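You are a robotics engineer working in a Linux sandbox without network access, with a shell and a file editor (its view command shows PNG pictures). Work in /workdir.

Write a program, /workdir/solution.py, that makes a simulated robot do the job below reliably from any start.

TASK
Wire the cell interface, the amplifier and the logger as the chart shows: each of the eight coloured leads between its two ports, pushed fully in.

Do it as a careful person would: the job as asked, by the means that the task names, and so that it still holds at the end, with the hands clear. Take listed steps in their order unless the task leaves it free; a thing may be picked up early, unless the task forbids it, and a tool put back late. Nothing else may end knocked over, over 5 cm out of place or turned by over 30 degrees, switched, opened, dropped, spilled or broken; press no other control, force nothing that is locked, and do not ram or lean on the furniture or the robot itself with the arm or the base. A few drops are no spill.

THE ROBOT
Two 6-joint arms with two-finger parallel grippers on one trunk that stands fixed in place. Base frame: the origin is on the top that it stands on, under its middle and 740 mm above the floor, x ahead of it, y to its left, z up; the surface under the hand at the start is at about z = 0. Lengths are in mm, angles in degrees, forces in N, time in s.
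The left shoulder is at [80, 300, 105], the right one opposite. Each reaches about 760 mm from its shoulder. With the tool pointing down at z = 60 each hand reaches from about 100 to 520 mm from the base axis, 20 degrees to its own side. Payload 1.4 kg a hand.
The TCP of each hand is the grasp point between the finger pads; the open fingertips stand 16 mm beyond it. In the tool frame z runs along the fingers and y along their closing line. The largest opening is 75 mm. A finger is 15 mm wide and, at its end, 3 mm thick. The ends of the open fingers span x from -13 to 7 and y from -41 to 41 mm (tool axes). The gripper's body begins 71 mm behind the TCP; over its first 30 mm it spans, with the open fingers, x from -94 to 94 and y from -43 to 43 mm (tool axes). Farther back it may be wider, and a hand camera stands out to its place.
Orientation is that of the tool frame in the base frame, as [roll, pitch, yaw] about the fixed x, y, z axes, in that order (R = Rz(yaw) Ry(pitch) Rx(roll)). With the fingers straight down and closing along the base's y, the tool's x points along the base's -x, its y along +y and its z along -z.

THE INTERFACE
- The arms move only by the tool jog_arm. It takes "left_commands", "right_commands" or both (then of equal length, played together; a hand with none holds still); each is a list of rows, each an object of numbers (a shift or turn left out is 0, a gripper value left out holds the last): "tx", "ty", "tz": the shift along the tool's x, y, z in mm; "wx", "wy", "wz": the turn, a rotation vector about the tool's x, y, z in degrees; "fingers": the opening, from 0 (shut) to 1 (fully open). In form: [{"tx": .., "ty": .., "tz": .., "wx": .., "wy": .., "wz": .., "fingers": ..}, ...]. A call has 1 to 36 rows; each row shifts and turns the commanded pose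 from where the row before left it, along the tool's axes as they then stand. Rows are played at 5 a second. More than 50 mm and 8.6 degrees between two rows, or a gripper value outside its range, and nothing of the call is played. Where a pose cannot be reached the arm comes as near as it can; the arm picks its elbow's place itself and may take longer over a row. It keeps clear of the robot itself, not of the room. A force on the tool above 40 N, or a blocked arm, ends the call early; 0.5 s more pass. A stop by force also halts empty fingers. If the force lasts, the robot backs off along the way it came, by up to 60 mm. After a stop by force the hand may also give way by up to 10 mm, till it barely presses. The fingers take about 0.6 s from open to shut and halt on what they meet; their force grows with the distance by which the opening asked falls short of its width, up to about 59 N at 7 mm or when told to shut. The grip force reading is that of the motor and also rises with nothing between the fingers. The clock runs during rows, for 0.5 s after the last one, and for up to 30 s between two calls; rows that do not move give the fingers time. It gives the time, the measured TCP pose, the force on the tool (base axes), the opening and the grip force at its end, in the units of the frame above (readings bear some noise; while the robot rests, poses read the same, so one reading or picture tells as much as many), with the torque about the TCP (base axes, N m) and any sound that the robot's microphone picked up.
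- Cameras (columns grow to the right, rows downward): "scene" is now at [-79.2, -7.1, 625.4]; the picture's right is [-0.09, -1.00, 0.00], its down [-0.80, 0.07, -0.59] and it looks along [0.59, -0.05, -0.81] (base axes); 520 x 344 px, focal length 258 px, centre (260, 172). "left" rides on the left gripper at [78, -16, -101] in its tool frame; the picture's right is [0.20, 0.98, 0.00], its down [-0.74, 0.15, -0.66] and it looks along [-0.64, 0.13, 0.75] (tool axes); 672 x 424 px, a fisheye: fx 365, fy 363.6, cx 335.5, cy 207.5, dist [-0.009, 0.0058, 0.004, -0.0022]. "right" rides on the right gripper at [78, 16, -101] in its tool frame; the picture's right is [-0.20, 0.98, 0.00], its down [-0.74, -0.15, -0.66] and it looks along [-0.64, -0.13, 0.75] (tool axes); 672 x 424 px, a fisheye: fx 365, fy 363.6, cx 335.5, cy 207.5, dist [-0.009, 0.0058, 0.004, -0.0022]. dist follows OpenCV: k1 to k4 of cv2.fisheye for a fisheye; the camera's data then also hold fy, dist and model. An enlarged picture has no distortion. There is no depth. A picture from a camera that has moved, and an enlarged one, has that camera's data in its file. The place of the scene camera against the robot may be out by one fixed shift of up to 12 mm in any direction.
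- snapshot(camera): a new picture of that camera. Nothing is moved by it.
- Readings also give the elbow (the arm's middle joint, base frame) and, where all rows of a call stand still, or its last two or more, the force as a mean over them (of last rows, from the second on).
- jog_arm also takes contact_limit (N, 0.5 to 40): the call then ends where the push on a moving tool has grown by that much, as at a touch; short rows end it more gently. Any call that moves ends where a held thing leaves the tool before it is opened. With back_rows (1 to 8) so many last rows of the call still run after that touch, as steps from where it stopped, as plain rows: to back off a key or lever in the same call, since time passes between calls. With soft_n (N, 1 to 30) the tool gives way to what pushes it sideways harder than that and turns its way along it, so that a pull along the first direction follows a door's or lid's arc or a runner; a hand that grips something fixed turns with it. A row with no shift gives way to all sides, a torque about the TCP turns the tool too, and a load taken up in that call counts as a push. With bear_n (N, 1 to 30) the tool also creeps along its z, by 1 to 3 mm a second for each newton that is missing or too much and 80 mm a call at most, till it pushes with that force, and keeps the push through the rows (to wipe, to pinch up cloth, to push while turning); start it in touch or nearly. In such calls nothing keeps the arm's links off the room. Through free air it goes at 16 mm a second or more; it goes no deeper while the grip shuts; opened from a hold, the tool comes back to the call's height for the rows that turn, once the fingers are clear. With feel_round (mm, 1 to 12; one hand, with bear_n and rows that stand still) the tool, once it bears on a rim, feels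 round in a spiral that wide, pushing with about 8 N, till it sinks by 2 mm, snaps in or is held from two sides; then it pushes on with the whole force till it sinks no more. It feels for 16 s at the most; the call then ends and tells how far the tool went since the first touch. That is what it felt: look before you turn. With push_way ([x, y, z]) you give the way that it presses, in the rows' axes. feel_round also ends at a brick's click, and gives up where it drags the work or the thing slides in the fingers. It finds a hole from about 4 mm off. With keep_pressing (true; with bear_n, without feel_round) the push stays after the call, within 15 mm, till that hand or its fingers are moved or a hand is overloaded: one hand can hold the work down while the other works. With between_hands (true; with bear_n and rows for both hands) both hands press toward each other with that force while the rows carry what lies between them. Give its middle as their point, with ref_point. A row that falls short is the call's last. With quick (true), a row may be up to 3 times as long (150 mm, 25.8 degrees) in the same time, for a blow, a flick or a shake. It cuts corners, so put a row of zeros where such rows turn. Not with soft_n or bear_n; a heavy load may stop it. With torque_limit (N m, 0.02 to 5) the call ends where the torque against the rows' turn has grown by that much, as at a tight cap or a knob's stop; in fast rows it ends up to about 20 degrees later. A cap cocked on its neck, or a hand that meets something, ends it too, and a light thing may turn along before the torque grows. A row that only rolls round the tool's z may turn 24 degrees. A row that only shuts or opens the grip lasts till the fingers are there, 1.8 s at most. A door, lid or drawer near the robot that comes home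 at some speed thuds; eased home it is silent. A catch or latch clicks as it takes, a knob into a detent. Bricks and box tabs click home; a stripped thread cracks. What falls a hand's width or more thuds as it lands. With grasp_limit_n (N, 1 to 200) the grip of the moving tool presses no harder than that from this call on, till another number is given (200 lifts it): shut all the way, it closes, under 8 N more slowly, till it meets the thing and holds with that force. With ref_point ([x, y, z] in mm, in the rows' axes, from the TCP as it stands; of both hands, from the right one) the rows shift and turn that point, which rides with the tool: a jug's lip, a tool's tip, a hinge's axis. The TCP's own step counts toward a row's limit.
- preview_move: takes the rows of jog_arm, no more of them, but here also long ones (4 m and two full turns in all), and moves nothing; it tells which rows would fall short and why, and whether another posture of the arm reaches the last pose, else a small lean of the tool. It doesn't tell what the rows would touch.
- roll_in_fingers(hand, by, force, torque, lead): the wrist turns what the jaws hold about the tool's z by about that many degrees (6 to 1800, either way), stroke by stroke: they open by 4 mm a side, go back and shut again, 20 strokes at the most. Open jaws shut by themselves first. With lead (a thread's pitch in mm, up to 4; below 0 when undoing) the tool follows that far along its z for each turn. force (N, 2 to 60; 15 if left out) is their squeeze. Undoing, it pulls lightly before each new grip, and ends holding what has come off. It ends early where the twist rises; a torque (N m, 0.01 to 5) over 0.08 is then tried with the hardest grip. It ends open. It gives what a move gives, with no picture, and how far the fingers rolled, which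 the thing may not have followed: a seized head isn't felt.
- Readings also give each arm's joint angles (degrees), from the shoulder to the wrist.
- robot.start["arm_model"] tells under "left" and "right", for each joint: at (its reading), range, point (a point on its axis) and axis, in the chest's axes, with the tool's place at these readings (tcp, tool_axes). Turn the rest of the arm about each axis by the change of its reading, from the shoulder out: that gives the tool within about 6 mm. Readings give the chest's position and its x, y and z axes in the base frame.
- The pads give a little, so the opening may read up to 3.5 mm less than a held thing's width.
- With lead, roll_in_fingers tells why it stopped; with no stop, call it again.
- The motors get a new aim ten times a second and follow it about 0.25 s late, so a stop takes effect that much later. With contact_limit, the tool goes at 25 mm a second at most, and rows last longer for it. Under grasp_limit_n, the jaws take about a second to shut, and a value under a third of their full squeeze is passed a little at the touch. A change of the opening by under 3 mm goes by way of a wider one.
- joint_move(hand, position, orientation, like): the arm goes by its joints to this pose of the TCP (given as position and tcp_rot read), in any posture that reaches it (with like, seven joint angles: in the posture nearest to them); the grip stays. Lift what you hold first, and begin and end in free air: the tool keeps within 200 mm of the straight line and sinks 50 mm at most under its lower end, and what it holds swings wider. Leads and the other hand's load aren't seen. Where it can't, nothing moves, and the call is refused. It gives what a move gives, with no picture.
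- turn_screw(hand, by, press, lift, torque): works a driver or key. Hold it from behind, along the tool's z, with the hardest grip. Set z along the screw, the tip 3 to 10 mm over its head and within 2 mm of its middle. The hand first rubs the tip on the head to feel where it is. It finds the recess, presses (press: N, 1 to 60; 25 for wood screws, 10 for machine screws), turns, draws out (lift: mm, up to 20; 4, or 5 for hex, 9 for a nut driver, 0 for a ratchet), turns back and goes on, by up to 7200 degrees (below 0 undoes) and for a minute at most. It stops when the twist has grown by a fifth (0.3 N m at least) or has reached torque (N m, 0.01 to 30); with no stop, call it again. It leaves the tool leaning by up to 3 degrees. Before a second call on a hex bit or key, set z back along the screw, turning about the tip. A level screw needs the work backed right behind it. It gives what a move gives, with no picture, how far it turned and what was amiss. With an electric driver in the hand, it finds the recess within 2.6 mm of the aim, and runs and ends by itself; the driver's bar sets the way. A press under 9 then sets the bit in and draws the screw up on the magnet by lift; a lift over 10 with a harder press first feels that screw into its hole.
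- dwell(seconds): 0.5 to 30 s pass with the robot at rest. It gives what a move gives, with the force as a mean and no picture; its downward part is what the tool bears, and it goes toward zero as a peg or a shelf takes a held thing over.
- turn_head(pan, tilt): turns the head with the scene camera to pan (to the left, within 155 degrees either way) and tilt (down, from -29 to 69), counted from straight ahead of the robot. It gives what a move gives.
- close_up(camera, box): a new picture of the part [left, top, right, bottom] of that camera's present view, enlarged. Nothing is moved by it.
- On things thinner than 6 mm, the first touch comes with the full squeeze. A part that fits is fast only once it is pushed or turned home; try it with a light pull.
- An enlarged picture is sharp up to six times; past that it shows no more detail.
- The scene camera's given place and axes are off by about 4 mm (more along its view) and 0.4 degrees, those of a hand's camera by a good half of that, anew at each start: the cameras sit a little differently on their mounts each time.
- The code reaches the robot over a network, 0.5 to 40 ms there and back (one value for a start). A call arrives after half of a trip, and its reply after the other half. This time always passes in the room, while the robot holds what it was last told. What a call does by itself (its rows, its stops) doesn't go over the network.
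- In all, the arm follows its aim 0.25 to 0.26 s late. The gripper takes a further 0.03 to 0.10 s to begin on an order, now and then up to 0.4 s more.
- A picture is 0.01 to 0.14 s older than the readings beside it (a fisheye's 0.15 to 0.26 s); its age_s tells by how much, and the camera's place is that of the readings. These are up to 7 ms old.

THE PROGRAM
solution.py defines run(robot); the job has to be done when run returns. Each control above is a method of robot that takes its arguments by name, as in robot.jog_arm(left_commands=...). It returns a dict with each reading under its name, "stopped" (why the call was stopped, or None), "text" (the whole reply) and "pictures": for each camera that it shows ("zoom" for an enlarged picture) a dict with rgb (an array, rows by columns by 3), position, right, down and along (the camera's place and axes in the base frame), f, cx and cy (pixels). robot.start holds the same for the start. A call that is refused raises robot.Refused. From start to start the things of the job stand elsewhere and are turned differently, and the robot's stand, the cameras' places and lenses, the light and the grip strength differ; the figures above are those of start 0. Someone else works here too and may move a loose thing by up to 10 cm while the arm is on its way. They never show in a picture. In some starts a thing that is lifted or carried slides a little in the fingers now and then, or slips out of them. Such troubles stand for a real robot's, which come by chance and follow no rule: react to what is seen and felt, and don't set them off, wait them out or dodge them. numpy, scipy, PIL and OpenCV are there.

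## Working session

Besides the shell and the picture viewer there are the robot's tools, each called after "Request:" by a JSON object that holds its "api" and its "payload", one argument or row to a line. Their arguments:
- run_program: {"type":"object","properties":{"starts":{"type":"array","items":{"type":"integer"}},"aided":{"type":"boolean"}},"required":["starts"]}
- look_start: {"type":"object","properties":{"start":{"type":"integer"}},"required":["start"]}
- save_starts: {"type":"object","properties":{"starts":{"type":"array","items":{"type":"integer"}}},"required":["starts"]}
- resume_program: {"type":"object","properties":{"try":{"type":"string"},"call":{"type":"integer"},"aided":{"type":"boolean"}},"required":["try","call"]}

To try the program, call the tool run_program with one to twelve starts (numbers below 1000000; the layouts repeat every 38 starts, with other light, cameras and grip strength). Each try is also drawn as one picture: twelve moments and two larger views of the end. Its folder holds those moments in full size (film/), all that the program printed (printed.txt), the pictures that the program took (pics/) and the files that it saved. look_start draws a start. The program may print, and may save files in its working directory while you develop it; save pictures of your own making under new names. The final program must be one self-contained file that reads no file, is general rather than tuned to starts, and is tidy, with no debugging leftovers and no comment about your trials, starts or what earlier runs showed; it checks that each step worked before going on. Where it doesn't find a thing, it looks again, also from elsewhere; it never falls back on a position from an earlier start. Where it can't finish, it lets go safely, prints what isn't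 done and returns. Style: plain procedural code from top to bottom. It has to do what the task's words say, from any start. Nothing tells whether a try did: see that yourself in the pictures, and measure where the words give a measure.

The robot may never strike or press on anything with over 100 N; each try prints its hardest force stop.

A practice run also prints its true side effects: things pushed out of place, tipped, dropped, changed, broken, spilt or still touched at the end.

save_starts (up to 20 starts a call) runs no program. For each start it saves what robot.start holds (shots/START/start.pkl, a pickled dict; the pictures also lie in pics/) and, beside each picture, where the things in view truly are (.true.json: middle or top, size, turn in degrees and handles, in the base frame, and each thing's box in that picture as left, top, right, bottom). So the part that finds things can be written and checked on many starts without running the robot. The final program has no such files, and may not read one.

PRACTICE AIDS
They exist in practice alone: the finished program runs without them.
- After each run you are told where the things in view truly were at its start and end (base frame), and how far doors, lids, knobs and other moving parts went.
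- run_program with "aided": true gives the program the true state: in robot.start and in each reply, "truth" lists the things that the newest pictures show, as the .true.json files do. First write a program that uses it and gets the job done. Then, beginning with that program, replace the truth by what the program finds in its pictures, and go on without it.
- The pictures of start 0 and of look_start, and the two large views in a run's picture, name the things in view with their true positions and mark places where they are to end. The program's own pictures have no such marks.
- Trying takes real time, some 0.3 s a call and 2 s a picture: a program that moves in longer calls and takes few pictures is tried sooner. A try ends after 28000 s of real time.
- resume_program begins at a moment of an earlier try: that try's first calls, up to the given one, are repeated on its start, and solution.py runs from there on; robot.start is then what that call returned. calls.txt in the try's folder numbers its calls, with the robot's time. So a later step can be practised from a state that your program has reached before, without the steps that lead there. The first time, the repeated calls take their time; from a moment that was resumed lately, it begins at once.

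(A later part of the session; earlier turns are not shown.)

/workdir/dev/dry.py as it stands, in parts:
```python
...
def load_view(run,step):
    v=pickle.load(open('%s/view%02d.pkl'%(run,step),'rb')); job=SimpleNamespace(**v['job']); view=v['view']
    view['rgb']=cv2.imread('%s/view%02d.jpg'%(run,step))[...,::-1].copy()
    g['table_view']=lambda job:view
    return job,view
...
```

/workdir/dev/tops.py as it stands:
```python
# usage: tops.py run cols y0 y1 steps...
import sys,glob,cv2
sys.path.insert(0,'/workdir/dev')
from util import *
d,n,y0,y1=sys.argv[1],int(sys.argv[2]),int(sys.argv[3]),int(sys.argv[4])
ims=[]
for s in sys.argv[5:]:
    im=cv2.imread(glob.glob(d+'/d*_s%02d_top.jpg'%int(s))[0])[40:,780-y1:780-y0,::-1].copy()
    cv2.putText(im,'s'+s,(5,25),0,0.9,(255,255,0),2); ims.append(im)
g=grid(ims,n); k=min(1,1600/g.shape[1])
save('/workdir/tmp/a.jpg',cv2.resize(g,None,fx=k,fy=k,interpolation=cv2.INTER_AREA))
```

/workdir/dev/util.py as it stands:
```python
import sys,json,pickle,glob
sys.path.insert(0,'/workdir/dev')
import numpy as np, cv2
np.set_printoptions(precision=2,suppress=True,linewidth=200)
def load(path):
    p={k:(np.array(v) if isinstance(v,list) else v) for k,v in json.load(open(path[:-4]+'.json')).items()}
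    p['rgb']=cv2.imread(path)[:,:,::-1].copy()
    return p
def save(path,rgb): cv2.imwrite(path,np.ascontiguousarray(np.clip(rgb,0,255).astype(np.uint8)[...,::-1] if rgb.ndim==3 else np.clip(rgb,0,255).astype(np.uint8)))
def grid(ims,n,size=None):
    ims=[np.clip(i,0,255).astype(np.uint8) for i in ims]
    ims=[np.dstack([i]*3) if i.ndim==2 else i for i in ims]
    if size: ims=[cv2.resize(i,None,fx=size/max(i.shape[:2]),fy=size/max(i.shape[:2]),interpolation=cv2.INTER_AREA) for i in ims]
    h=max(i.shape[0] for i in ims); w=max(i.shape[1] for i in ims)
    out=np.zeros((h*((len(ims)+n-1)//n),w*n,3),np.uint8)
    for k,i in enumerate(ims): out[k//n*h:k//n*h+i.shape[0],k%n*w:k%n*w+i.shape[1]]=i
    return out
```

Request:
{"api": "run_program", "payload": {
  "starts": [0,6,10,12,15,36]
}}

```text
start 0: the program ran to its end; ended at 83 s after 57 calls; force stops 0; side effects: sc red a on the floor; sc red b on the floor; picture: runs/018_start0/film.png
truly, at the start (base frame, mm): yellow lead middle [206.0, 156.0, 3.0]; yellow plug middle [223.0, 339.0, 7.0], turned -78.0 degrees; yellow plug middle [185.0, -25.0, 7.0], turned -112.0 degrees; purple lead middle [151.0, 73.0, 3.0]; purple plug middle [172.0, 256.0, 7.0], turned 147.0 degrees; purple plug middle [141.0, -110.0, 7.0], turned -177.0 degrees; white lead middle [290.0, 229.0, 3.0]; white plug middle [293.0, 412.0, 7.0], turned -70.0 degrees; white plug middle [286.0, 47.0, 7.0], turned -106.0 degrees; red lead middle [341.0, 196.0, 3.0]; red plug middle [351.0, 378.0, 7.0], turned -76.0 degrees; red plug middle [329.0, 14.0, 7.0], turned -113.0 degrees; green lead middle [174.0, -290.0, 3.0]; green plug middle [184.0, -107.0, 7.0], turned -72.0 degrees; green plug middle [163.0,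 -471.0, 7.0], turned -109.0 degrees; black lead middle [306.0, -171.0, 6.0]
truly, at the end (base frame, mm): yellow lead middle [206.0, 156.0, 3.0]; yellow plug middle [223.0, 339.0, 7.0], turned -78.0 degrees; yellow plug middle [185.0, -25.0, 7.0], turned -112.0 degrees; purple lead middle [151.0, 73.0, 3.0]; purple plug middle [172.0, 256.0, 7.0], turned 147.0 degrees; purple plug middle [141.0, -110.0, 7.0], turned -177.0 degrees; white lead middle [290.0, 229.0, 3.0]; white plug middle [293.0, 412.0, 7.0], turned -70.0 degrees; white plug middle [286.0, 47.0, 7.0], turned -106.0 degrees; red lead middle [-215.0, 16.0, -737.0]; red plug middle [-235.0, 192.0, -733.0], turned -97.0 degrees; red plug middle [-247.0, -156.0, -733.0], turned 74.0 degrees; green lead middle [174.0, -290.0, 3.0]; green plug middle [184.0, -107.0, 7.0], turned -72.0 degrees; green plug middle [163.0, -471.0, 7.0], turned -109.0 degrees; black lead middle [306.0, -171.0, 6.0]
red lead: the left arm fell short
stopped: the left arm finds no free way
not done: red, orange, yellow, green, blue, purple, white, black

start 6: the program ran to its end; ended at 287 s after 199 calls; force stops 0; side effects: none; picture: runs/018_start6/film.png
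truly, at the start (base frame, mm): yellow lead middle [98.0, 73.0, 3.0]; yellow plug middle [140.0, 251.0, 7.0], turned -90.0 degrees; yellow plug middle [53.0, -104.0, 7.0], turned -125.0 degrees; purple lead middle [216.0, 160.0, 3.0]; purple plug middle [244.0, 340.0, 7.0], turned -85.0 degrees; purple plug middle [187.0, -20.0, 7.0], turned -120.0 degrees; white lead middle [280.0, 128.0, 3.0]; white plug middle [278.0, 310.0, 7.0], turned -68.0 degrees; white plug middle [281.0, -55.0, 7.0], turned -105.0 degrees; red lead middle [370.0, 121.0, 3.0]; red plug middle [375.0, 304.0, 7.0], turned -68.0 degrees; red plug middle [376.0, -61.0, 7.0], turned -112.0 degrees; green lead middle [244.0, -405.0, 4.0]; green plug middle [222.0, -227.0, 7.0], turned -73.0 degrees; green plug middle [249.0, -586.0, 7.0], turned -158.0 degrees; black lead middle [262.0, -315.0, 3.0]
truly, at the end (base frame, mm): yellow lead middle [98.0, 73.0, 3.0]; yellow plug middle [140.0, 251.0, 7.0], turned -90.0 degrees; yellow plug middle [53.0, -104.0, 7.0], turned -125.0 degrees; purple lead middle [216.0, 160.0, 3.0]; purple plug middle [244.0, 340.0, 7.0], turned -85.0 degrees; purple plug middle [187.0, -20.0, 7.0], turned -175.0 degrees; white lead middle [280.0, 128.0, 3.0]; white plug middle [278.0, 310.0, 7.0], turned -68.0 degrees; white plug middle [281.0, -55.0, 7.0], turned -105.0 degrees; red lead middle [370.0, 121.0, 3.0]; red plug middle [375.0, 304.0, 7.0], turned -68.0 degrees; red plug middle [376.0, -61.0, 7.0], turned -112.0 degrees; green lead middle [244.0, -405.0, 4.0]; green plug middle [222.0, -227.0, 7.0], turned -71.0 degrees; green plug middle [249.0, -586.0, 7.0], turned -138.0 degrees; black lead middle [262.0, -315.0, 3.0]
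orange lead: the pin does not find the hole
stopped: the left arm fell short
not done: red, orange, yellow, green, purple, white, black

start 10: the program ran to its end; ended at 829 s after 613 calls; force stops 1, the hardest at 45 N; side effects: none; picture: runs/018_start10/film.png
truly, at the start (base frame, mm): yellow lead middle [142.0, 107.0, 3.0]; yellow plug middle [172.0, 287.0, 7.0], turned -85.0 degrees; yellow plug middle [110.0, -73.0, 7.0], turned -121.0 degrees; purple lead middle [207.0, 121.0, 3.0]; purple plug middle [212.0, 304.0, 7.0], turned -78.0 degrees; purple plug middle [200.0, -61.0, 7.0], turned -113.0 degrees; white lead middle [248.0, 80.0, 3.0]; white plug middle [246.0, 262.0, 7.0], turned -68.0 degrees; white plug middle [249.0, -103.0, 7.0], turned -105.0 degrees; red lead middle [314.0, 128.0, 3.0]; red plug middle [342.0, 309.0, 7.0], turned -82.0 degrees; red plug middle [285.0, -52.0, 7.0], turned -119.0 degrees; green lead middle [157.0, -289.0, 3.0]; green plug middle [161.0, -106.0, 7.0], turned -70.0 degrees; green plug middle [152.0, -471.0, 7.0], turned -107.0 degrees; black lead middle [211.0, -373.0, 3.0]
truly, at the end (base frame, mm): yellow lead middle [171.0, -10.0, 6.0]; yellow plug middle [181.0, -177.0, 7.0], turned 99.0 degrees; yellow plug middle [276.0, 79.0, 19.0], turned -97.0 degrees; purple lead middle [257.0, -124.0, 30.0]; purple plug middle [349.0, -215.0, 42.0], turned -64.0 degrees; purple plug middle [349.0, -25.0, 42.0], turned 72.0 degrees; white lead middle [304.0, -386.0, 38.0]; white plug middle [348.0, -279.0, 42.0], turned 1.0 degrees; white plug middle [389.0, -519.0, 11.0], turned -131.0 degrees; red lead middle [273.0, 11.0, 22.0]; red plug middle [349.0, 135.0, 42.0], turned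 -74.0 degrees; red plug middle [348.0, -119.0, 42.0], turned -176.0 degrees; green lead middle [264.0, -56.0, 30.0]; green plug middle [349.0, -151.0, 42.0], turned 19.0 degrees; green plug middle [349.0, 40.0, 42.0], turned 179.0 degrees; black lead middle [241.0, -360.0, 22.0]
white lead: the plug is not where it was
white lead: the plug is not where it was
yellow lead: the left arm was stopped: stopped in row 4 (left hand): the force on the tool passed its limit at 45 N (the readings are from after the stop); the commanded pose is now the measured one
white lead: the plug is not where it was
white lead: the plug is not where it was
white lead: the plug is not where it was
white lead: the plug is not where it was
white lead: the plug is not where it was
not done: yellow, white

start 12: the program ran to its end; ended at 849 s after 607 calls; force stops 4, the hardest at 63 N; side effects: sc amp was pushed out of place; sc black a is still touched; sc amp is still touched; sc white lead is still touched; picture: runs/018_start12/film.png
truly, at the start (base frame, mm): yellow lead middle [213.0, 328.0, 6.0]; yellow plug middle [215.0, 508.0, 7.0], turned -24.0 degrees; yellow plug middle [195.0, 152.0, 7.0], turned -106.0 degrees; purple lead middle [243.0, 263.0, 3.0]; purple plug middle [249.0, 447.0, 7.0], turned 39.0 degrees; purple plug middle [221.0, 79.0, 7.0], turned 171.0 degrees; white lead middle [294.0, 293.0, 3.0]; white plug middle [285.0, 476.0, 7.0], turned -66.0 degrees; white plug middle [302.0, 111.0, 7.0], turned -103.0 degrees; red lead middle [221.0, 267.0, 5.0]; red plug middle [263.0, 92.0, 7.0], turned -93.0 degrees; green lead middle [270.0, -269.0, 3.0]; green plug middle [213.0, -96.0, 7.0], turned -51.0 degrees; green plug middle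 [325.0, -443.0, 7.0], turned -87.0 degrees; black lead middle [173.0, -112.0, 3.0]; black plug middle [190.0, 70.0, 7.0], turned -75.0 degrees
truly, at the end (base frame, mm): yellow lead middle [350.0, 316.0, 105.0]; yellow plug middle [399.0, 324.0, 42.0], turned 71.0 degrees; purple lead middle [338.0, 285.0, 86.0]; purple plug middle [399.0, 228.0, 42.0], turned 97.0 degrees; white lead middle [273.0, 231.0, 63.0]; white plug middle [291.0, 253.0, 105.0], turned 88.0 degrees; white plug middle [302.0, 99.0, 42.0], turned 27.0 degrees; red lead middle [381.0, 317.0, 109.0]; red plug middle [435.0, 195.0, 141.0], turned -137.0 degrees; black lead middle [294.0, 292.0, 94.0]; black plug middle [315.0, 276.0, 126.0], turned -42.0 degrees; orange lead middle [386.0, 258.0, 79.0]; orange plug middle [464.0, 184.0, 149.0], turned 172.0 degrees; blue lead middle [387.0, 228.0, 79.0]; blue plug middle [399.0, 260.0, 42.0], turned -83.0 degrees; bridge amplifier middle [345.0, 163.0, 98.0], turned 159.0 degrees
black lead: the right arm was stopped: stopped in row 28 (right hand): the force on the tool passed its limit at 63 N (the readings are from after the stop); the commanded pose is now the measured one
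black lead: the right arm was stopped: stopped in row 35 (right hand): the force on the tool passed its limit at 40 N (the readings are from after the stop); the commanded pose is now the measured one
white lead: something is under the fingers
white lead: the plug is not seen well in the fingers
black lead: the right arm was stopped: stopped in row 26 (right hand): the force on the tool passed its limit at 40 N (the readings are from after the stop); the commanded pose is now the measured one
stopped: the right arm was stopped: stopped in row 4 (right hand): the force on the tool passed its limit at 45 N (the readings are from after the stop); the commanded pose is now the measured one
not done: black

start 15: the program ran to its end; ended at 693 s after 520 calls; force stops 0; side effects: none; picture: runs/018_start15/film.png
truly, at the start (base frame, mm): yellow lead middle [118.0, 19.0, 3.0]; yellow plug middle [120.0, 202.0, 7.0], turned -77.0 degrees; yellow plug middle [115.0, -163.0, 7.0], turned -112.0 degrees; purple lead middle [213.0, 102.0, 3.0]; purple plug middle [173.0, 281.0, 7.0], turned -64.0 degrees; purple plug middle [251.0, -76.0, 7.0], turned -99.0 degrees; white lead middle [303.0, 115.0, 3.0]; white plug middle [290.0, 297.0, 7.0], turned -65.0 degrees; white plug middle [314.0, -67.0, 7.0], turned -102.0 degrees; red lead middle [356.0, 97.0, 3.0]; red plug middle [335.0, 278.0, 7.0], turned -67.0 degrees; red plug middle [375.0, -85.0, 7.0], turned -104.0 degrees; green lead middle [288.0, -462.0, 4.0]; green plug middle [245.0, -289.0, 7.0], turned -67.0 degrees; green plug middle [325.0, -639.0, 7.0], turned -127.0 degrees; black lead middle [201.0, -365.0, 3.0]
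truly, at the end (base frame, mm): yellow lead middle [315.0, -57.0, 32.0]; yellow plug middle [398.0, -183.0, 42.0], turned -10.0 degrees; yellow plug middle [373.0, 78.0, 42.0], turned 102.0 degrees; purple lead middle [301.0, -122.0, 28.0]; purple plug middle [399.0, -215.0, 42.0], turned -28.0 degrees; purple plug middle [384.0, -18.0, 42.0], turned 132.0 degrees; white lead middle [303.0, 115.0, 3.0]; white plug middle [290.0, 297.0, 7.0], turned -65.0 degrees; white plug middle [314.0, -67.0, 7.0], turned 19.0 degrees; red lead middle [310.0, 6.0, 22.0]; red plug middle [366.0, 141.0, 42.0], turned -43.0 degrees; red plug middle [399.0, -119.0, 42.0], turned -130.0 degrees; green lead middle [305.0, -57.0, 25.0]; green plug middle [399.0, -151.0, 42.0], turned -79.0 degrees; green plug middle [377.0, 46.0, 42.0], turned 96.0 degrees; black lead middle [288.0, -341.0, 22.0]
white lead: the plug is not where it was
not done: white

start 36: the program ran to its end; ended at 529 s after 395 calls; force stops 1, the hardest at 41 N; side effects: none; picture: runs/018_start36/film.png
truly, at the start (base frame, mm): yellow lead middle [140.0, 357.0, 4.0]; yellow plug middle [111.0, 537.0, 7.0], turned -132.0 degrees; yellow plug middle [168.0, 177.0, 7.0], turned -30.0 degrees; purple lead middle [139.0, 333.0, 3.0]; purple plug middle [160.0, 514.0, 7.0], turned -85.0 degrees; purple plug middle [116.0, 152.0, 7.0], turned -115.0 degrees; white lead middle [284.0, 429.0, 3.0]; white plug middle [264.0, 611.0, 7.0], turned -63.0 degrees; white plug middle [303.0, 248.0, 7.0], turned -99.0 degrees; red lead middle [352.0, 417.0, 3.0]; red plug middle [347.0, 599.0, 7.0], turned -72.0 degrees; red plug middle [355.0, 234.0, 7.0], turned -108.0 degrees; green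 lead middle [227.0, 20.0, 4.0]; green plug middle [228.0, 203.0, 7.0], turned -11.0 degrees; green plug middle [223.0, -161.0, 7.0], turned -135.0 degrees; black lead middle [250.0, -89.0, 3.0]
truly, at the end (base frame, mm): yellow lead middle [357.0, 217.0, 51.0]; yellow plug middle [385.0, 355.0, 42.0], turned 100.0 degrees; yellow plug middle [399.0, 116.0, 42.0], turned -107.0 degrees; purple lead middle [136.0, 334.0, 3.0]; purple plug middle [154.0, 517.0, 7.0], turned -103.0 degrees; purple plug middle [116.0, 152.0, 7.0], turned -115.0 degrees; white lead middle [293.0, 325.0, 4.0]; white plug middle [287.0, 504.0, 7.0], turned -39.0 degrees; white plug middle [328.0, 150.0, 7.0], turned -93.0 degrees; red lead middle [352.0, 294.0, 27.0]; red plug middle [379.0, 419.0, 42.0], turned 93.0 degrees; red plug middle [399.0, 180.0, 42.0], turned 90.0 degrees; green lead middle [224.0, 18.0, 3.0]; green plug middle [228.0, 203.0, 7.0], turned -53.0 degrees; green plug middle [219.0, -166.0, 7.0], turned -121.0 degrees; black lead middle [308.0, -59.0, 20.0]
blue lead: the plug is not where it was
blue lead: the plug is not where it was
blue lead: the plug is not where it was
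green lead: the plug is not where it was
blue lead: the plug is not where it was
green lead: the plug is not where it was
white lead: the left arm was stopped: stopped in row 18 (left hand): the force on the tool passed its limit at 41 N (the readings are from after the stop); the commanded pose is now the measured one
stopped: the left arm fell short
not done: green, blue, purple, white
```

```bash
cd /workdir; for s in 0 6 10 12 15 36; do echo "== $s"; grep -E -- '-> s|>>>|STOP|HEARD|TEXT|seated \(' runs/018_start$s/log.txt | sed -e 's/score.*//' -e 's/grasp //' | cut -c1-170 | awk '/seated \(/{printf " =>%s", $NF; next}{printf "\n%s", $0}'; echo; done
```

```text
== 0

[41 t41]    -> s2 red [326.  24.] -90 left 0 42 cost 1053 port (1, 1) land 232 -239 -116 cpu 1.3
[49 t63] TEXT ['left hand out of reach, approached as far as the arm can: row 22 (row 22: the arm would meet the other arm; short by 17.0 mm and 6.0 degrees)']
[50 t68] TEXT ['left hand out of reach, approached as far as the arm can: row 3 (row 3: the arm is stretched; short by 11.0 mm and 3.0 degrees)']
[50 t69] >>> red lead: the left arm fell short
[51 t69] TEXT ["left hand out of reach, approached as far as the arm can: row 10 (row 10: the arm would meet the robot's body; short by 22.0 mm and 4.0 degrees)"]
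[53 t74] TEXT ['left hand out of reach, approached as far as the arm can: row 9 (row 9: joint 1 at its end (1 is at the shoulder); short by 20.0 mm and 3.0 degrees)']
[54 t77] TEXT ["left hand out of reach, approached as far as the arm can: row 14 (row 14: the arm would meet the robot's body; short by 13.0 mm and 2.0 degrees)"]
[55 t80] TEXT ["left hand out of reach, approached as far as the arm can: row 1 (row 1: the arm would meet the robot's body; short by 11.0 mm and 0.0 degrees)"]
[56 t81] TEXT ["left hand out of reach, approached as far as the arm can: row 1 (row 1: the arm would meet the robot's body; short by 5.0 mm and 0.0 degrees)"]
[57 t82] HEARD thud, thud
[57 t83] >>> stopped: the left arm finds no free way
[57 t83] >>> not done: red, orange, yellow, green, blue, purple, white, black
== 6

[41 t42]    -> s2 blue [ 397. -509.] -84 right 12 42 cost 916 port (1, 5) land 174 -454 -124 cpu 2.3 =>13.46
[75 t92]    -> s3 blue [ 168. -409.] -96 right 0 42 cost 1 port (0, 4)  cpu 0.9 =>13.36
[107 t133]    -> s4 orange [ 312. -503.] -90 right 0 42 cost 1090 port (0, 1) land 201 -100 -116 cpu 2.2 =>13.30
[139 t180]    -> s5 orange [195. -68.] -78 left 0 42 cost 64 port (1, 0)  cpu 0.6
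[192 t268] >>> orange lead: the pin does not find the hole
[199 t287] >>> stopped: the left arm fell short
[199 t287] >>> not done: red, orange, yellow, green, purple, white, black
== 10

[37 t39]    -> s2 orange [ 388. -606.] -78 right 0 42 cost 1012 port (0, 1) land 247 -139 -100 cpu 1.7 =>12.61
[73 t90]    -> s3 orange [ 230. -140.] -78 left 0 42 cost 27 port (1, 0)  cpu 0.5 =>13.26
[104 t127]    -> s4 blue [ 314. -534.] -90 right 0 42 cost 1109 port (1, 5) land 375 -542 -76 cpu 2.4 =>13.40
[137 t176]    -> s5 blue [ 359. -513.] -48 right 0 42 cost 1 port (0, 4)  cpu 0.6 =>13.49
[172 t219]    -> s6 red [334. 310.] 81 left 0 42 cost 1149 port (0, 0) land 203 -125 -108 cpu 0.9 =>13.45
[207 t269]    -> s7 red [182. -44.] -66 left 0 42 cost 179 port (1, 1)  cpu 0.4 =>13.14
[239 t306]    -> s8 black [ 213. -189.] 90 right 0 42 cost 1324 port (1, 7) land 294 -554 -92 cpu 1.2 =>13.66
[271 t352]    -> s9 black [ 294. -562.] -63 right 0 42 cost 2 port (2, 1)  cpu 0.3 =>13.55
[302 t389]    -> s10 purple [204. 302.] 90 right 0 42 cost 1409 port (1, 4) land 251 -483 -100 cpu 1.0 =>13.46
[336 t440]    -> s11 purple [ 230. -444.] -63 right 0 42 cost 5 port (0, 5)  cpu 0.4 =>13.62
[367 t478]    -> s12 white [240. 264.] 87 right 0 42 cost 1508 port (1, 6) land 418 -559 -68 cpu 1.9 =>12.78
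[407 t546]    -> s13 white [ 16. -79.] 87 right 0 42 cost 1 port (2, 0)  cpu 1.7
[409 t555] >>> white lead: the plug is not where it was
[420 t564]    -> s14 white [ 16. -78.] 87 right 0 42 cost 204 port (2, 0)  cpu 1.5
[422 t573] >>> white lead: the plug is not where it was
[433 t582]    -> s15 green [ 163. -461.] -90 right 0 42 cost 1522 port (0, 3) land 238 -259 -100 cpu 3.1 =>13.52
[465 t632]    -> s16 green [ 222. -218.] -72 left 0 42 cost 25 port (1, 2)  cpu 0.5 =>13.49
[497 t670]    -> s17 yellow [112. -66.] -99 left 0 42 cost 1589 port (0, 2) land 195 -217 -108 cpu 3.0
[533 t742] STOP stopped in row 4 (left hand): the force on the tool passed its limit at 45 N (the readings are from after the 
[533 t743] >>> yellow lead: the left arm was stopped: stopped in row 4 (left hand): the force on the tool passed its limit at 45 N (the readings are from after the stop);
[548 t755]    -> s18 white [ 16. -76.] 93 right 0 42 cost 408 port (2, 0)  cpu 1.3
[550 t762] >>> white lead: the plug is not where it was
[561 t770]    -> s19 white [253.  45.] 60 right -12 42 cost 858 port (2, 0)  cpu 1.7
[563 t777] >>> white lead: the plug is not where it was
[574 t784]    -> s20 white [252.  44.] 60 right -12 42 cost 910 port (2, 0)  cpu 2.2
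[576 t792] >>> white lead: the plug is not where it was
[587 t799]    -> s21 white [ 16. -80.] 84 right 0 42 cost 798 port (2, 0)  cpu 1.7
[589 t807] >>> white lead: the plug is not where it was
[600 t815]    -> s22 white [253.  46.] 57 right -12 42 cost 1335 port (2, 0)  cpu 1.8
[602 t821] >>> white lead: the plug is not where it was
[613 t829]    -> s23 white [252.  44.] 63 right 0 42 cost 1428 port (2, 0)  cpu 2.2
[613 t829] >>> not done: yellow, white
== 12

[41 t41]    -> s2 blue [ 336. -360.] -93 right 0 42 cost 1033 port (1, 5) land 221 -272 -116 cpu 2.2 =>13.34
[74 t91]    -> s3 blue [ 188. -233.] -75 left 0 42 cost 18 port (0, 4)  cpu 0.5 =>13.45
[106 t131]    -> s4 orange [ 303. -275.] -99 left 12 42 cost 1063 port (0, 1) land 456 519 60 cpu 0.8 =>13.53
[140 t182]    -> s5 orange [379. 446.] 45 left 0 42 cost 113 port (1, 0)  cpu 0.6 =>13.72
[172 t220]    -> s6 black [176.  64.] 84 right 0 42 cost 1224 port (2, 1) land 190 2 124 cpu 2.2
[179 t235] TEXT ['right hand out of reach, approached as far as the arm can: row 27 (row 27: the arm would meet the other arm; short by 22.0 mm and 1.0 degrees)']
[180 t242] STOP stopped in row 28 (right hand): the force on the tool passed its limit at 63 N (the readings are from after th
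[180 t248] >>> black lead: the right arm was stopped: stopped in row 28 (right hand): the force on the tool passed its limit at 63 N (the readings are from after the stop
[195 t259]    -> s7 green [ 308. -436.] -72 right 0 42 cost 1245 port (1, 2) land 194 -231 -116 cpu 0.9 =>13.15
[228 t305]    -> s8 green [ 206. -199.] -84 left 0 42 cost 28 port (0, 3)  cpu 0.6 =>13.36
[261 t347]    -> s9 purple [236. 441.] 90 left 0 42 cost 1329 port (0, 5) land 362 483 84 cpu 4.8 =>13.48
[295 t402]    -> s10 purple [302. 457.] 87 left 0 42 cost 1 port (1, 4)  cpu 0.5 =>13.35
[327 t443]    -> s11 black [327.  27.] 12 right 24 42 cost 1426 port (2, 1) land 190 2 124 cpu 3.4
[334 t461] TEXT ['right hand out of reach, approached as far as the arm can: row 29 (row 29: the arm would meet the other arm; short by 14.0 mm and 0.0 degrees)']
[335 t468] STOP stopped in row 35 (right hand): the force on the tool passed its limit at 40 N (the readings are from after th
[335 t475] >>> black lead: the right arm was stopped: stopped in row 35 (right hand): the force on the tool passed its limit at 40 N (the readings are from after the stop
[350 t486]    -> s12 white [266. 472.] 87 left 0 42 cost 1305 port (1, 6) land 219 145 116 cpu 1.1 =>12.35
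[393 t545]    -> s13 white [186. 160.] 108 right -12 42 cost 305 port (2, 0)  cpu 1.3
[398 t559] >>> white lead: something is under the fingers
[409 t566]    -> s14 white [192. 162.] 102 right -12 42 cost 270 port (2, 0)  cpu 1.2
[419 t589] >>> white lead: the plug is not seen well in the fingers
[434 t606]    -> s15 white [ 345. -314.] -36 right 0 42 cost 373 port (2, 0)  cpu 1.3 =>12.95
[465 t643]    -> s16 red [150. 435.] 108 left 0 42 cost 1375 port (0, 0) land 195 56 -116 cpu 1.2 =>13.61
[499 t694]    -> s17 red [168.  86.] -99 left 0 42 cost 11 port (1, 1)  cpu 0.5 =>13.67
[531 t731]    -> s18 yellow [202. 503.] 87 left 0 42 cost 1440 port (0, 2) land 391 513 76 cpu 3.6 =>13.48
[566 t786]    -> s19 yellow [345. 462.] 21 left 0 42 cost 156 port (1, 3)  cpu 0.8 =>13.31
[598 t826]    -> s20 black [322. -98.] 12 right 0 42 cost 1491 port (2, 1) land 193 72 116 cpu 2.0
[605 t840] STOP stopped in row 26 (right hand): the force on the tool passed its limit at 40 N (the readings are from after th
[605 t846] >>> black lead: the right arm was stopped: stopped in row 26 (right hand): the force on the tool passed its limit at 40 N (the readings are from after the stop
[607 t848] STOP stopped in row 4 (right hand): the force on the tool passed its limit at 45 N (the readings are from after the
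[607 t849] >>> stopped: the right arm was stopped: stopped in row 4 (right hand): the force on the tool passed its limit at 45 N (the readings are from after the stop); t
[607 t849] >>> not done: black
== 15

[37 t36]    -> s2 red [334. 275.] 96 left -12 42 cost 976 port (0, 0) land 189 -115 -116 cpu 2.2 =>13.55
[77 t93]    -> s3 red [220. -90.] -66 left -12 42 cost 157 port (1, 1)  cpu 0.4 =>13.53
[108 t129]    -> s4 blue [ 321. -158.] 96 right 0 42 cost 1000 port (1, 5) land 191 -12 124 cpu 0.8 =>13.55
[143 t182]    -> s5 blue [170. -25.] 99 right 0 42 cost 13 port (0, 4)  cpu 0.4 =>13.47
[174 t218]    -> s6 orange [ 285. -186.] 93 right 0 42 cost 1144 port (0, 1) land 228 -161 -108 cpu 4.0 =>12.85
[210 t272]    -> s7 orange [ 222. -122.] -66 left 0 42 cost 73 port (1, 0)  cpu 0.5 =>13.16
[243 t310]    -> s8 black [ 166. -190.] 99 right 0 42 cost 1145 port (1, 7) land 192 -540 -124 cpu 3.2 =>13.64
[275 t359]    -> s9 black [ 185. -518.] -87 right 0 42 cost 0 port (2, 1)  cpu 1.5 =>13.56
[308 t398]    -> s10 green [ 248. -284.] 99 right -12 42 cost 1197 port (1, 2) land 211 -426 -116 cpu 0.9 =>13.48
[342 t447]    -> s11 green [ 180. -401.] -102 right 0 42 cost 0 port (0, 3)  cpu 0.5 =>13.55
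[374 t489]    -> s12 purple [172. 277.] 102 right 0 42 cost 1417 port (1, 4) land 191 -444 -124 cpu 2.9 =>13.02
[407 t540]    -> s13 purple [ 137. -436.] -126 right 0 42 cost 1 port (0, 5)  cpu 0.3 =>13.21
[440 t582]    -> s14 white [352. -56.] -27 right 14 42 cost 1550 MOVE to [ 230. -200.] 90 land 230 -527 -90 cpu 2.5
[442 t589] >>> white lead: the plug is not where it was
[453 t597]    -> s15 yellow [118. 198.] 90 right 0 42 cost 1645 port (1, 3) land 251 -475 -108 cpu 3.4 =>13.10
[487 t651]    -> s16 yellow [ 230. -447.] -93 right 0 42 cost 13 port (0, 2)  cpu 1.6 =>13.10
[520 t693] >>> not done: white
== 36

[41 t42]    -> s2 red [359. 583.] 90 left 0 42 cost 943 port (0, 0) land 187 610 132 cpu 1.3 =>13.50
[73 t89]    -> s3 red [175. 573.] 99 left 0 42 cost 1 port (1, 1)  cpu 0.6 =>13.50
[104 t129]    -> s4 blue [358.  63.] 87 right 0 42 cost 982 port (1, 5) land 335 -238 -92 cpu 0.9
[106 t135] >>> blue lead: the plug is not where it was
[117 t142]    -> s5 orange [ 276. -247.] -96 left 0 42 cost 1127 port (0, 1) land 216 599 124 cpu 1.8 =>13.56
[152 t196]    -> s6 orange [204. 576.] 75 left 0 42 cost 9 port (1, 0)  cpu 0.5 =>13.56
[183 t234]    -> s7 blue [358.  62.] 87 right 0 42 cost 1122 port (1, 5) land 335 -238 -92 cpu 1.1
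[185 t241] >>> blue lead: the plug is not where it was
[196 t248]    -> s8 black [ 226. -274.] -96 left 0 42 cost 1197 port (1, 7) land 234 -247 -116 cpu 1.6 =>13.44
[228 t299]    -> s9 black [ 242. -184.] -51 left 0 42 cost 8 port (2, 1)  cpu 0.4 =>13.41
[262 t340]    -> s10 blue [358.  64.] 87 right 0 42 cost 1302 port (1, 5) land 290 -261 -100 cpu 1.0
[264 t347] >>> blue lead: the plug is not where it was
[275 t355]    -> s11 green [231. 190.] 87 right 0 42 cost 1339 port (1, 2) land 206 -67 -124 cpu 0.9
[277 t362] >>> green lead: the plug is not where it was
[288 t370]    -> s12 blue [ 340. -290.] -93 right 12 42 cost 1497 port (1, 5) land 295 -232 -100 cpu 3.5
[290 t379] >>> blue lead: the plug is not where it was
[301 t387]    -> s13 green [231. 190.] 87 right 0 42 cost 1494 port (1, 2) land 189 -92 -124 cpu 2.6
[303 t395] >>> green lead: the plug is not where it was
[314 t404]    -> s14 yellow [123. 528.] 99 left 0 42 cost 1553 port (0, 2) land 196 593 124 cpu 2.7 =>13.59
[350 t459]    -> s15 yellow [176. 554.] 90 left 0 42 cost 0 port (1, 3)  cpu 0.7 =>13.41
[382 t500]    -> s16 white [320. 247.] -72 left 0 42 cost 1543 port (1, 6) land 221 -240 -116 cpu 2.0
[389 t514] STOP stopped in row 18 (left hand): the force on the tool passed its limit at 41 N (the readings are from after the
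[389 t519] >>> white lead: the left arm was stopped: stopped in row 18 (left hand): the force on the tool passed its limit at 41 N (the readings are from after the stop);
[395 t529] >>> stopped: the left arm fell short
[395 t529] >>> not done: green, blue, purple, white
```

View /workdir/runs/018_start0/film.png

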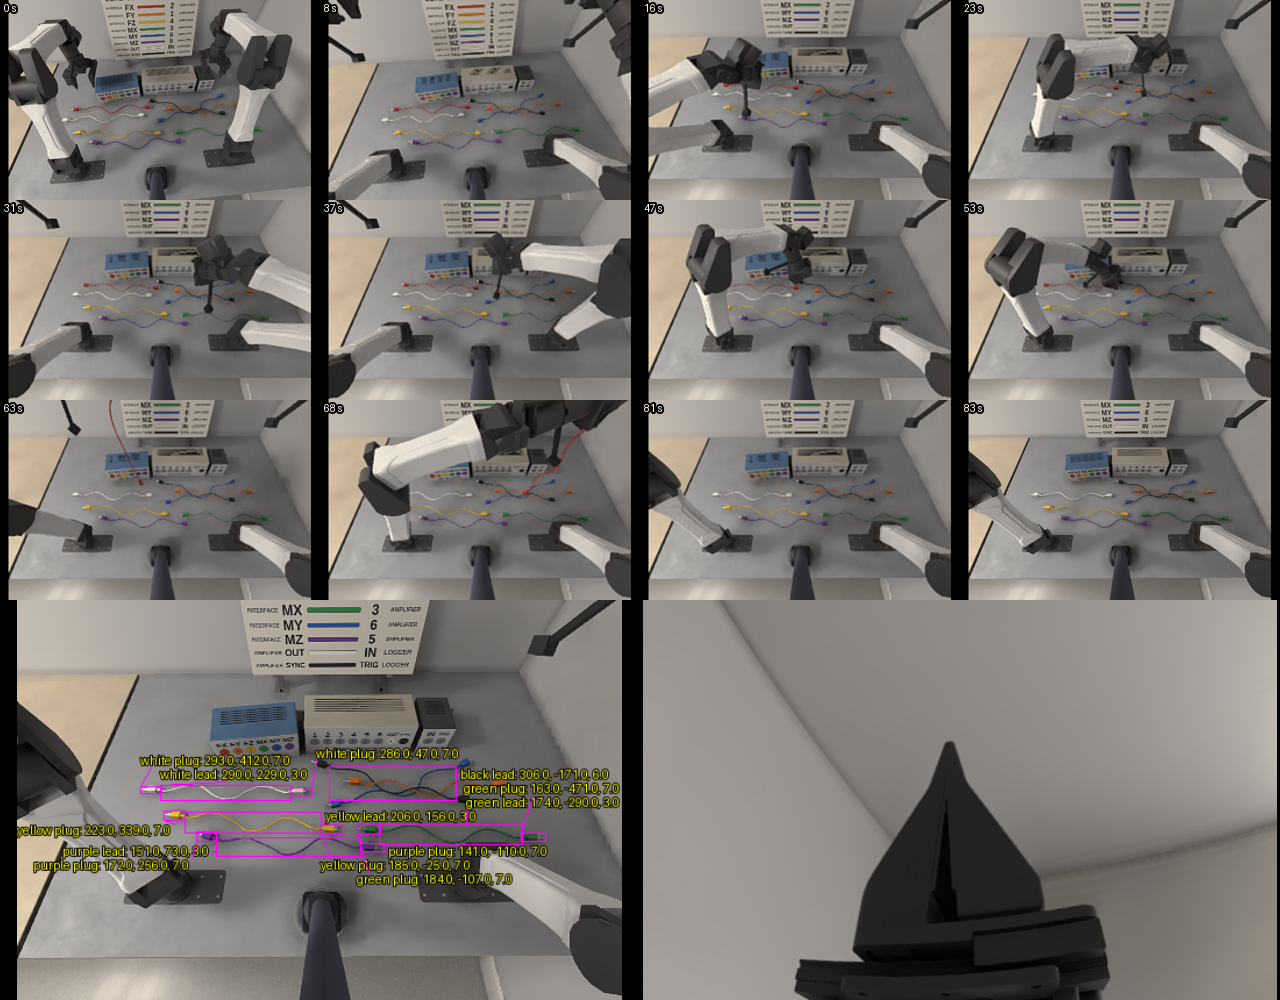

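View /workdir/runs/018_start12/film.png

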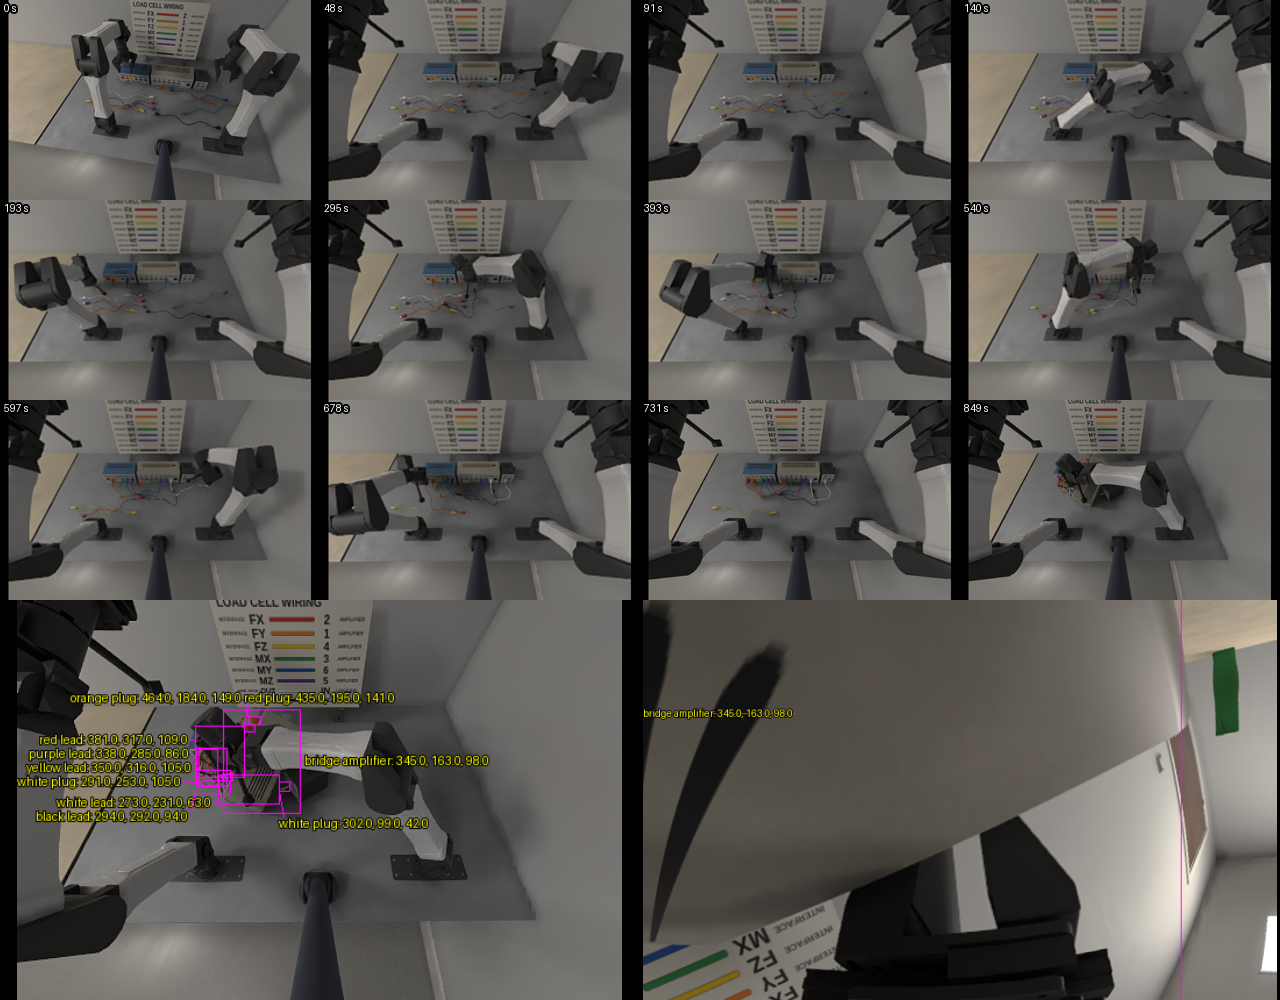

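```bash
cd /workdir; sed -n 176,184p runs/018_start12/calls.txt | cut -c1-260; ls runs/018_start12/film; python dev/tops.py runs/018_start12 2 -500 640 6 7 11 12 20 21 2>&1 | tail -1;  python dev/tops.py runs/018_start12 2 -500 640 6 7 11 12 19 20
```

```text
176 232.3 s jog_arm
177 233.7 s jog_arm
178 235.2 s jog_arm
179 241.5 s jog_arm
180 247.5 s jog_arm
181 249.2 s jog_arm
182 250.5 s jog_arm
183 252.1 s jog_arm
184 253.2 s jog_arm
00_0s.png
01_48s.png
02_91s.png
03_140s.png
04_193s.png
05_295s.png
06_393s.png
07_540s.png
08_597s.png
09_678s.png
10_731s.png
11_849s.png
IndexError: list index out of range
```

View /workdir/tmp/a.jpg

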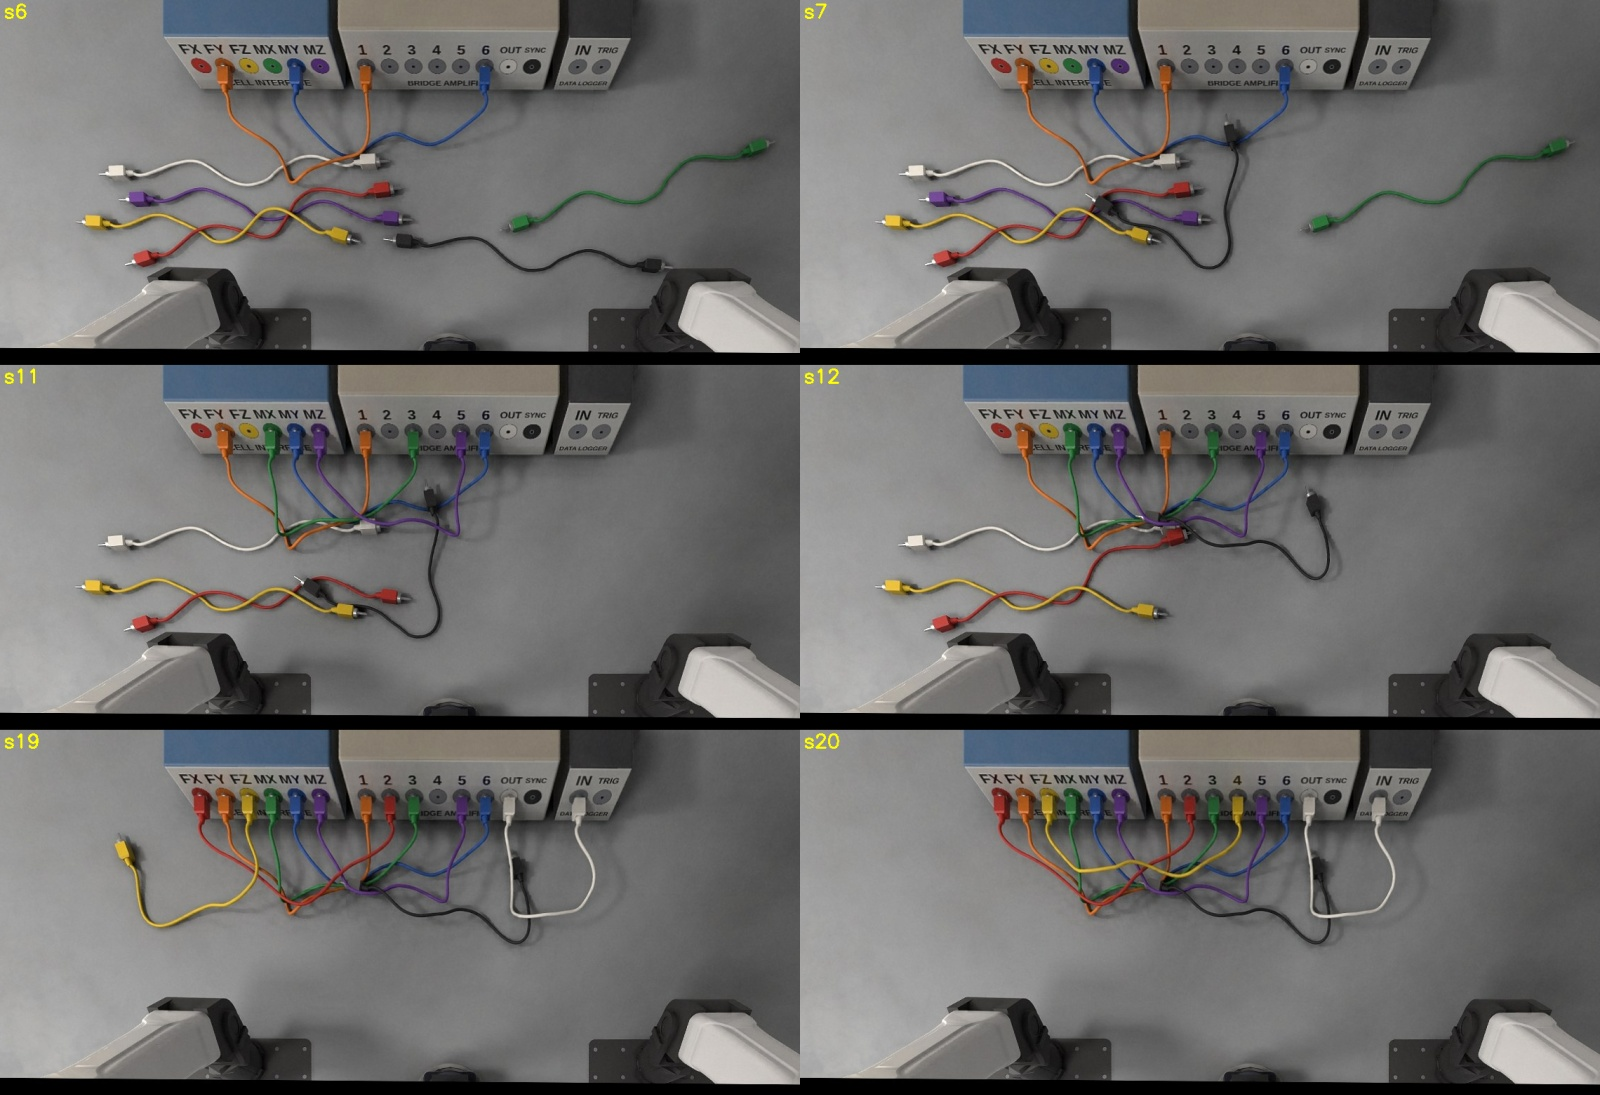

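```bash
cd /workdir; cat > dev/mtops.py <<'E'
# usage: mtops.py cols run:step ...   top views of several runs, centred on the rack
import sys,glob,cv2,pickle
sys.path.insert(0,'/workdir/dev')
from util import *
ims=[]
for a in sys.argv[2:]:
    d,s=a.split(':'); d='/workdir/runs/'+d
    wall=int(pickle.load(open(d+'/view%02d.pkl'%max(2,int(s)),'rb'))['job']['wall'])
    im=cv2.imread(glob.glob(d+'/d*_s%02d_top.jpg'%int(s))[0])[60:,max(0,780-wall-1180):780-wall,::-1].copy()
    cv2.putText(im,a[4:],(5,25),0,0.9,(255,255,0),2); ims.append(im)
g=grid(ims,int(sys.argv[1])); k=min(1,1600/g.shape[1])
save('/workdir/tmp/a.jpg',cv2.resize(g,None,fx=k,fy=k,interpolation=cv2.INTER_AREA))
E
python dev/mtops.py 2 018_start15:14 018_start15:17 018_start10:13 018_start10:18 018_start36:16 018_start6:5; grep '== step' runs/018_start15/log.txt | cut -c1-200 | sed -n '1,3p;11,20p'
```

```text
[37 t36] == step 2 seated 0 plugs red(334,275,96|1.79) red(376,-78,-81|1.74) blu(373,-508,-81|1.85) blu(321,-158,96|1.78)
[77 t93] == step 3 seated 1 plugs red(220,-90,-66|1.84)
[108 t129] == step 4 seated 2 plugs blu(374,-508,-81|1.82) blu(321,-158,96|1.79)
[374 t489] == step 12 seated 10 plugs whi(289,294,87|1.37) whi(335,79,18|1.33) pur(172,277,102|1.85) pur(248,-70,-78|1.78)
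[407 t540] == step 13 seated 11 plugs pur(137,-436,-126|1.48)
[440 t582] == step 14 seated 12 plugs whi(352,-16,-3|1.51) whi(352,-56,-27|1.39)
[453 t597] == step 15 seated 12 plugs whi(352,-17,-3|1.51) whi(350,-54,-24|1.41) yel(117,-158,-90|1.90) yel(118,198,90|1.89)
[487 t651] == step 16 seated 13 plugs yel(230,-447,-93|1.84)
[520 t693] == step 17 seated 14 plugs whi(354,-17,-3|1.51) whi(332,81,33|1.51)
```

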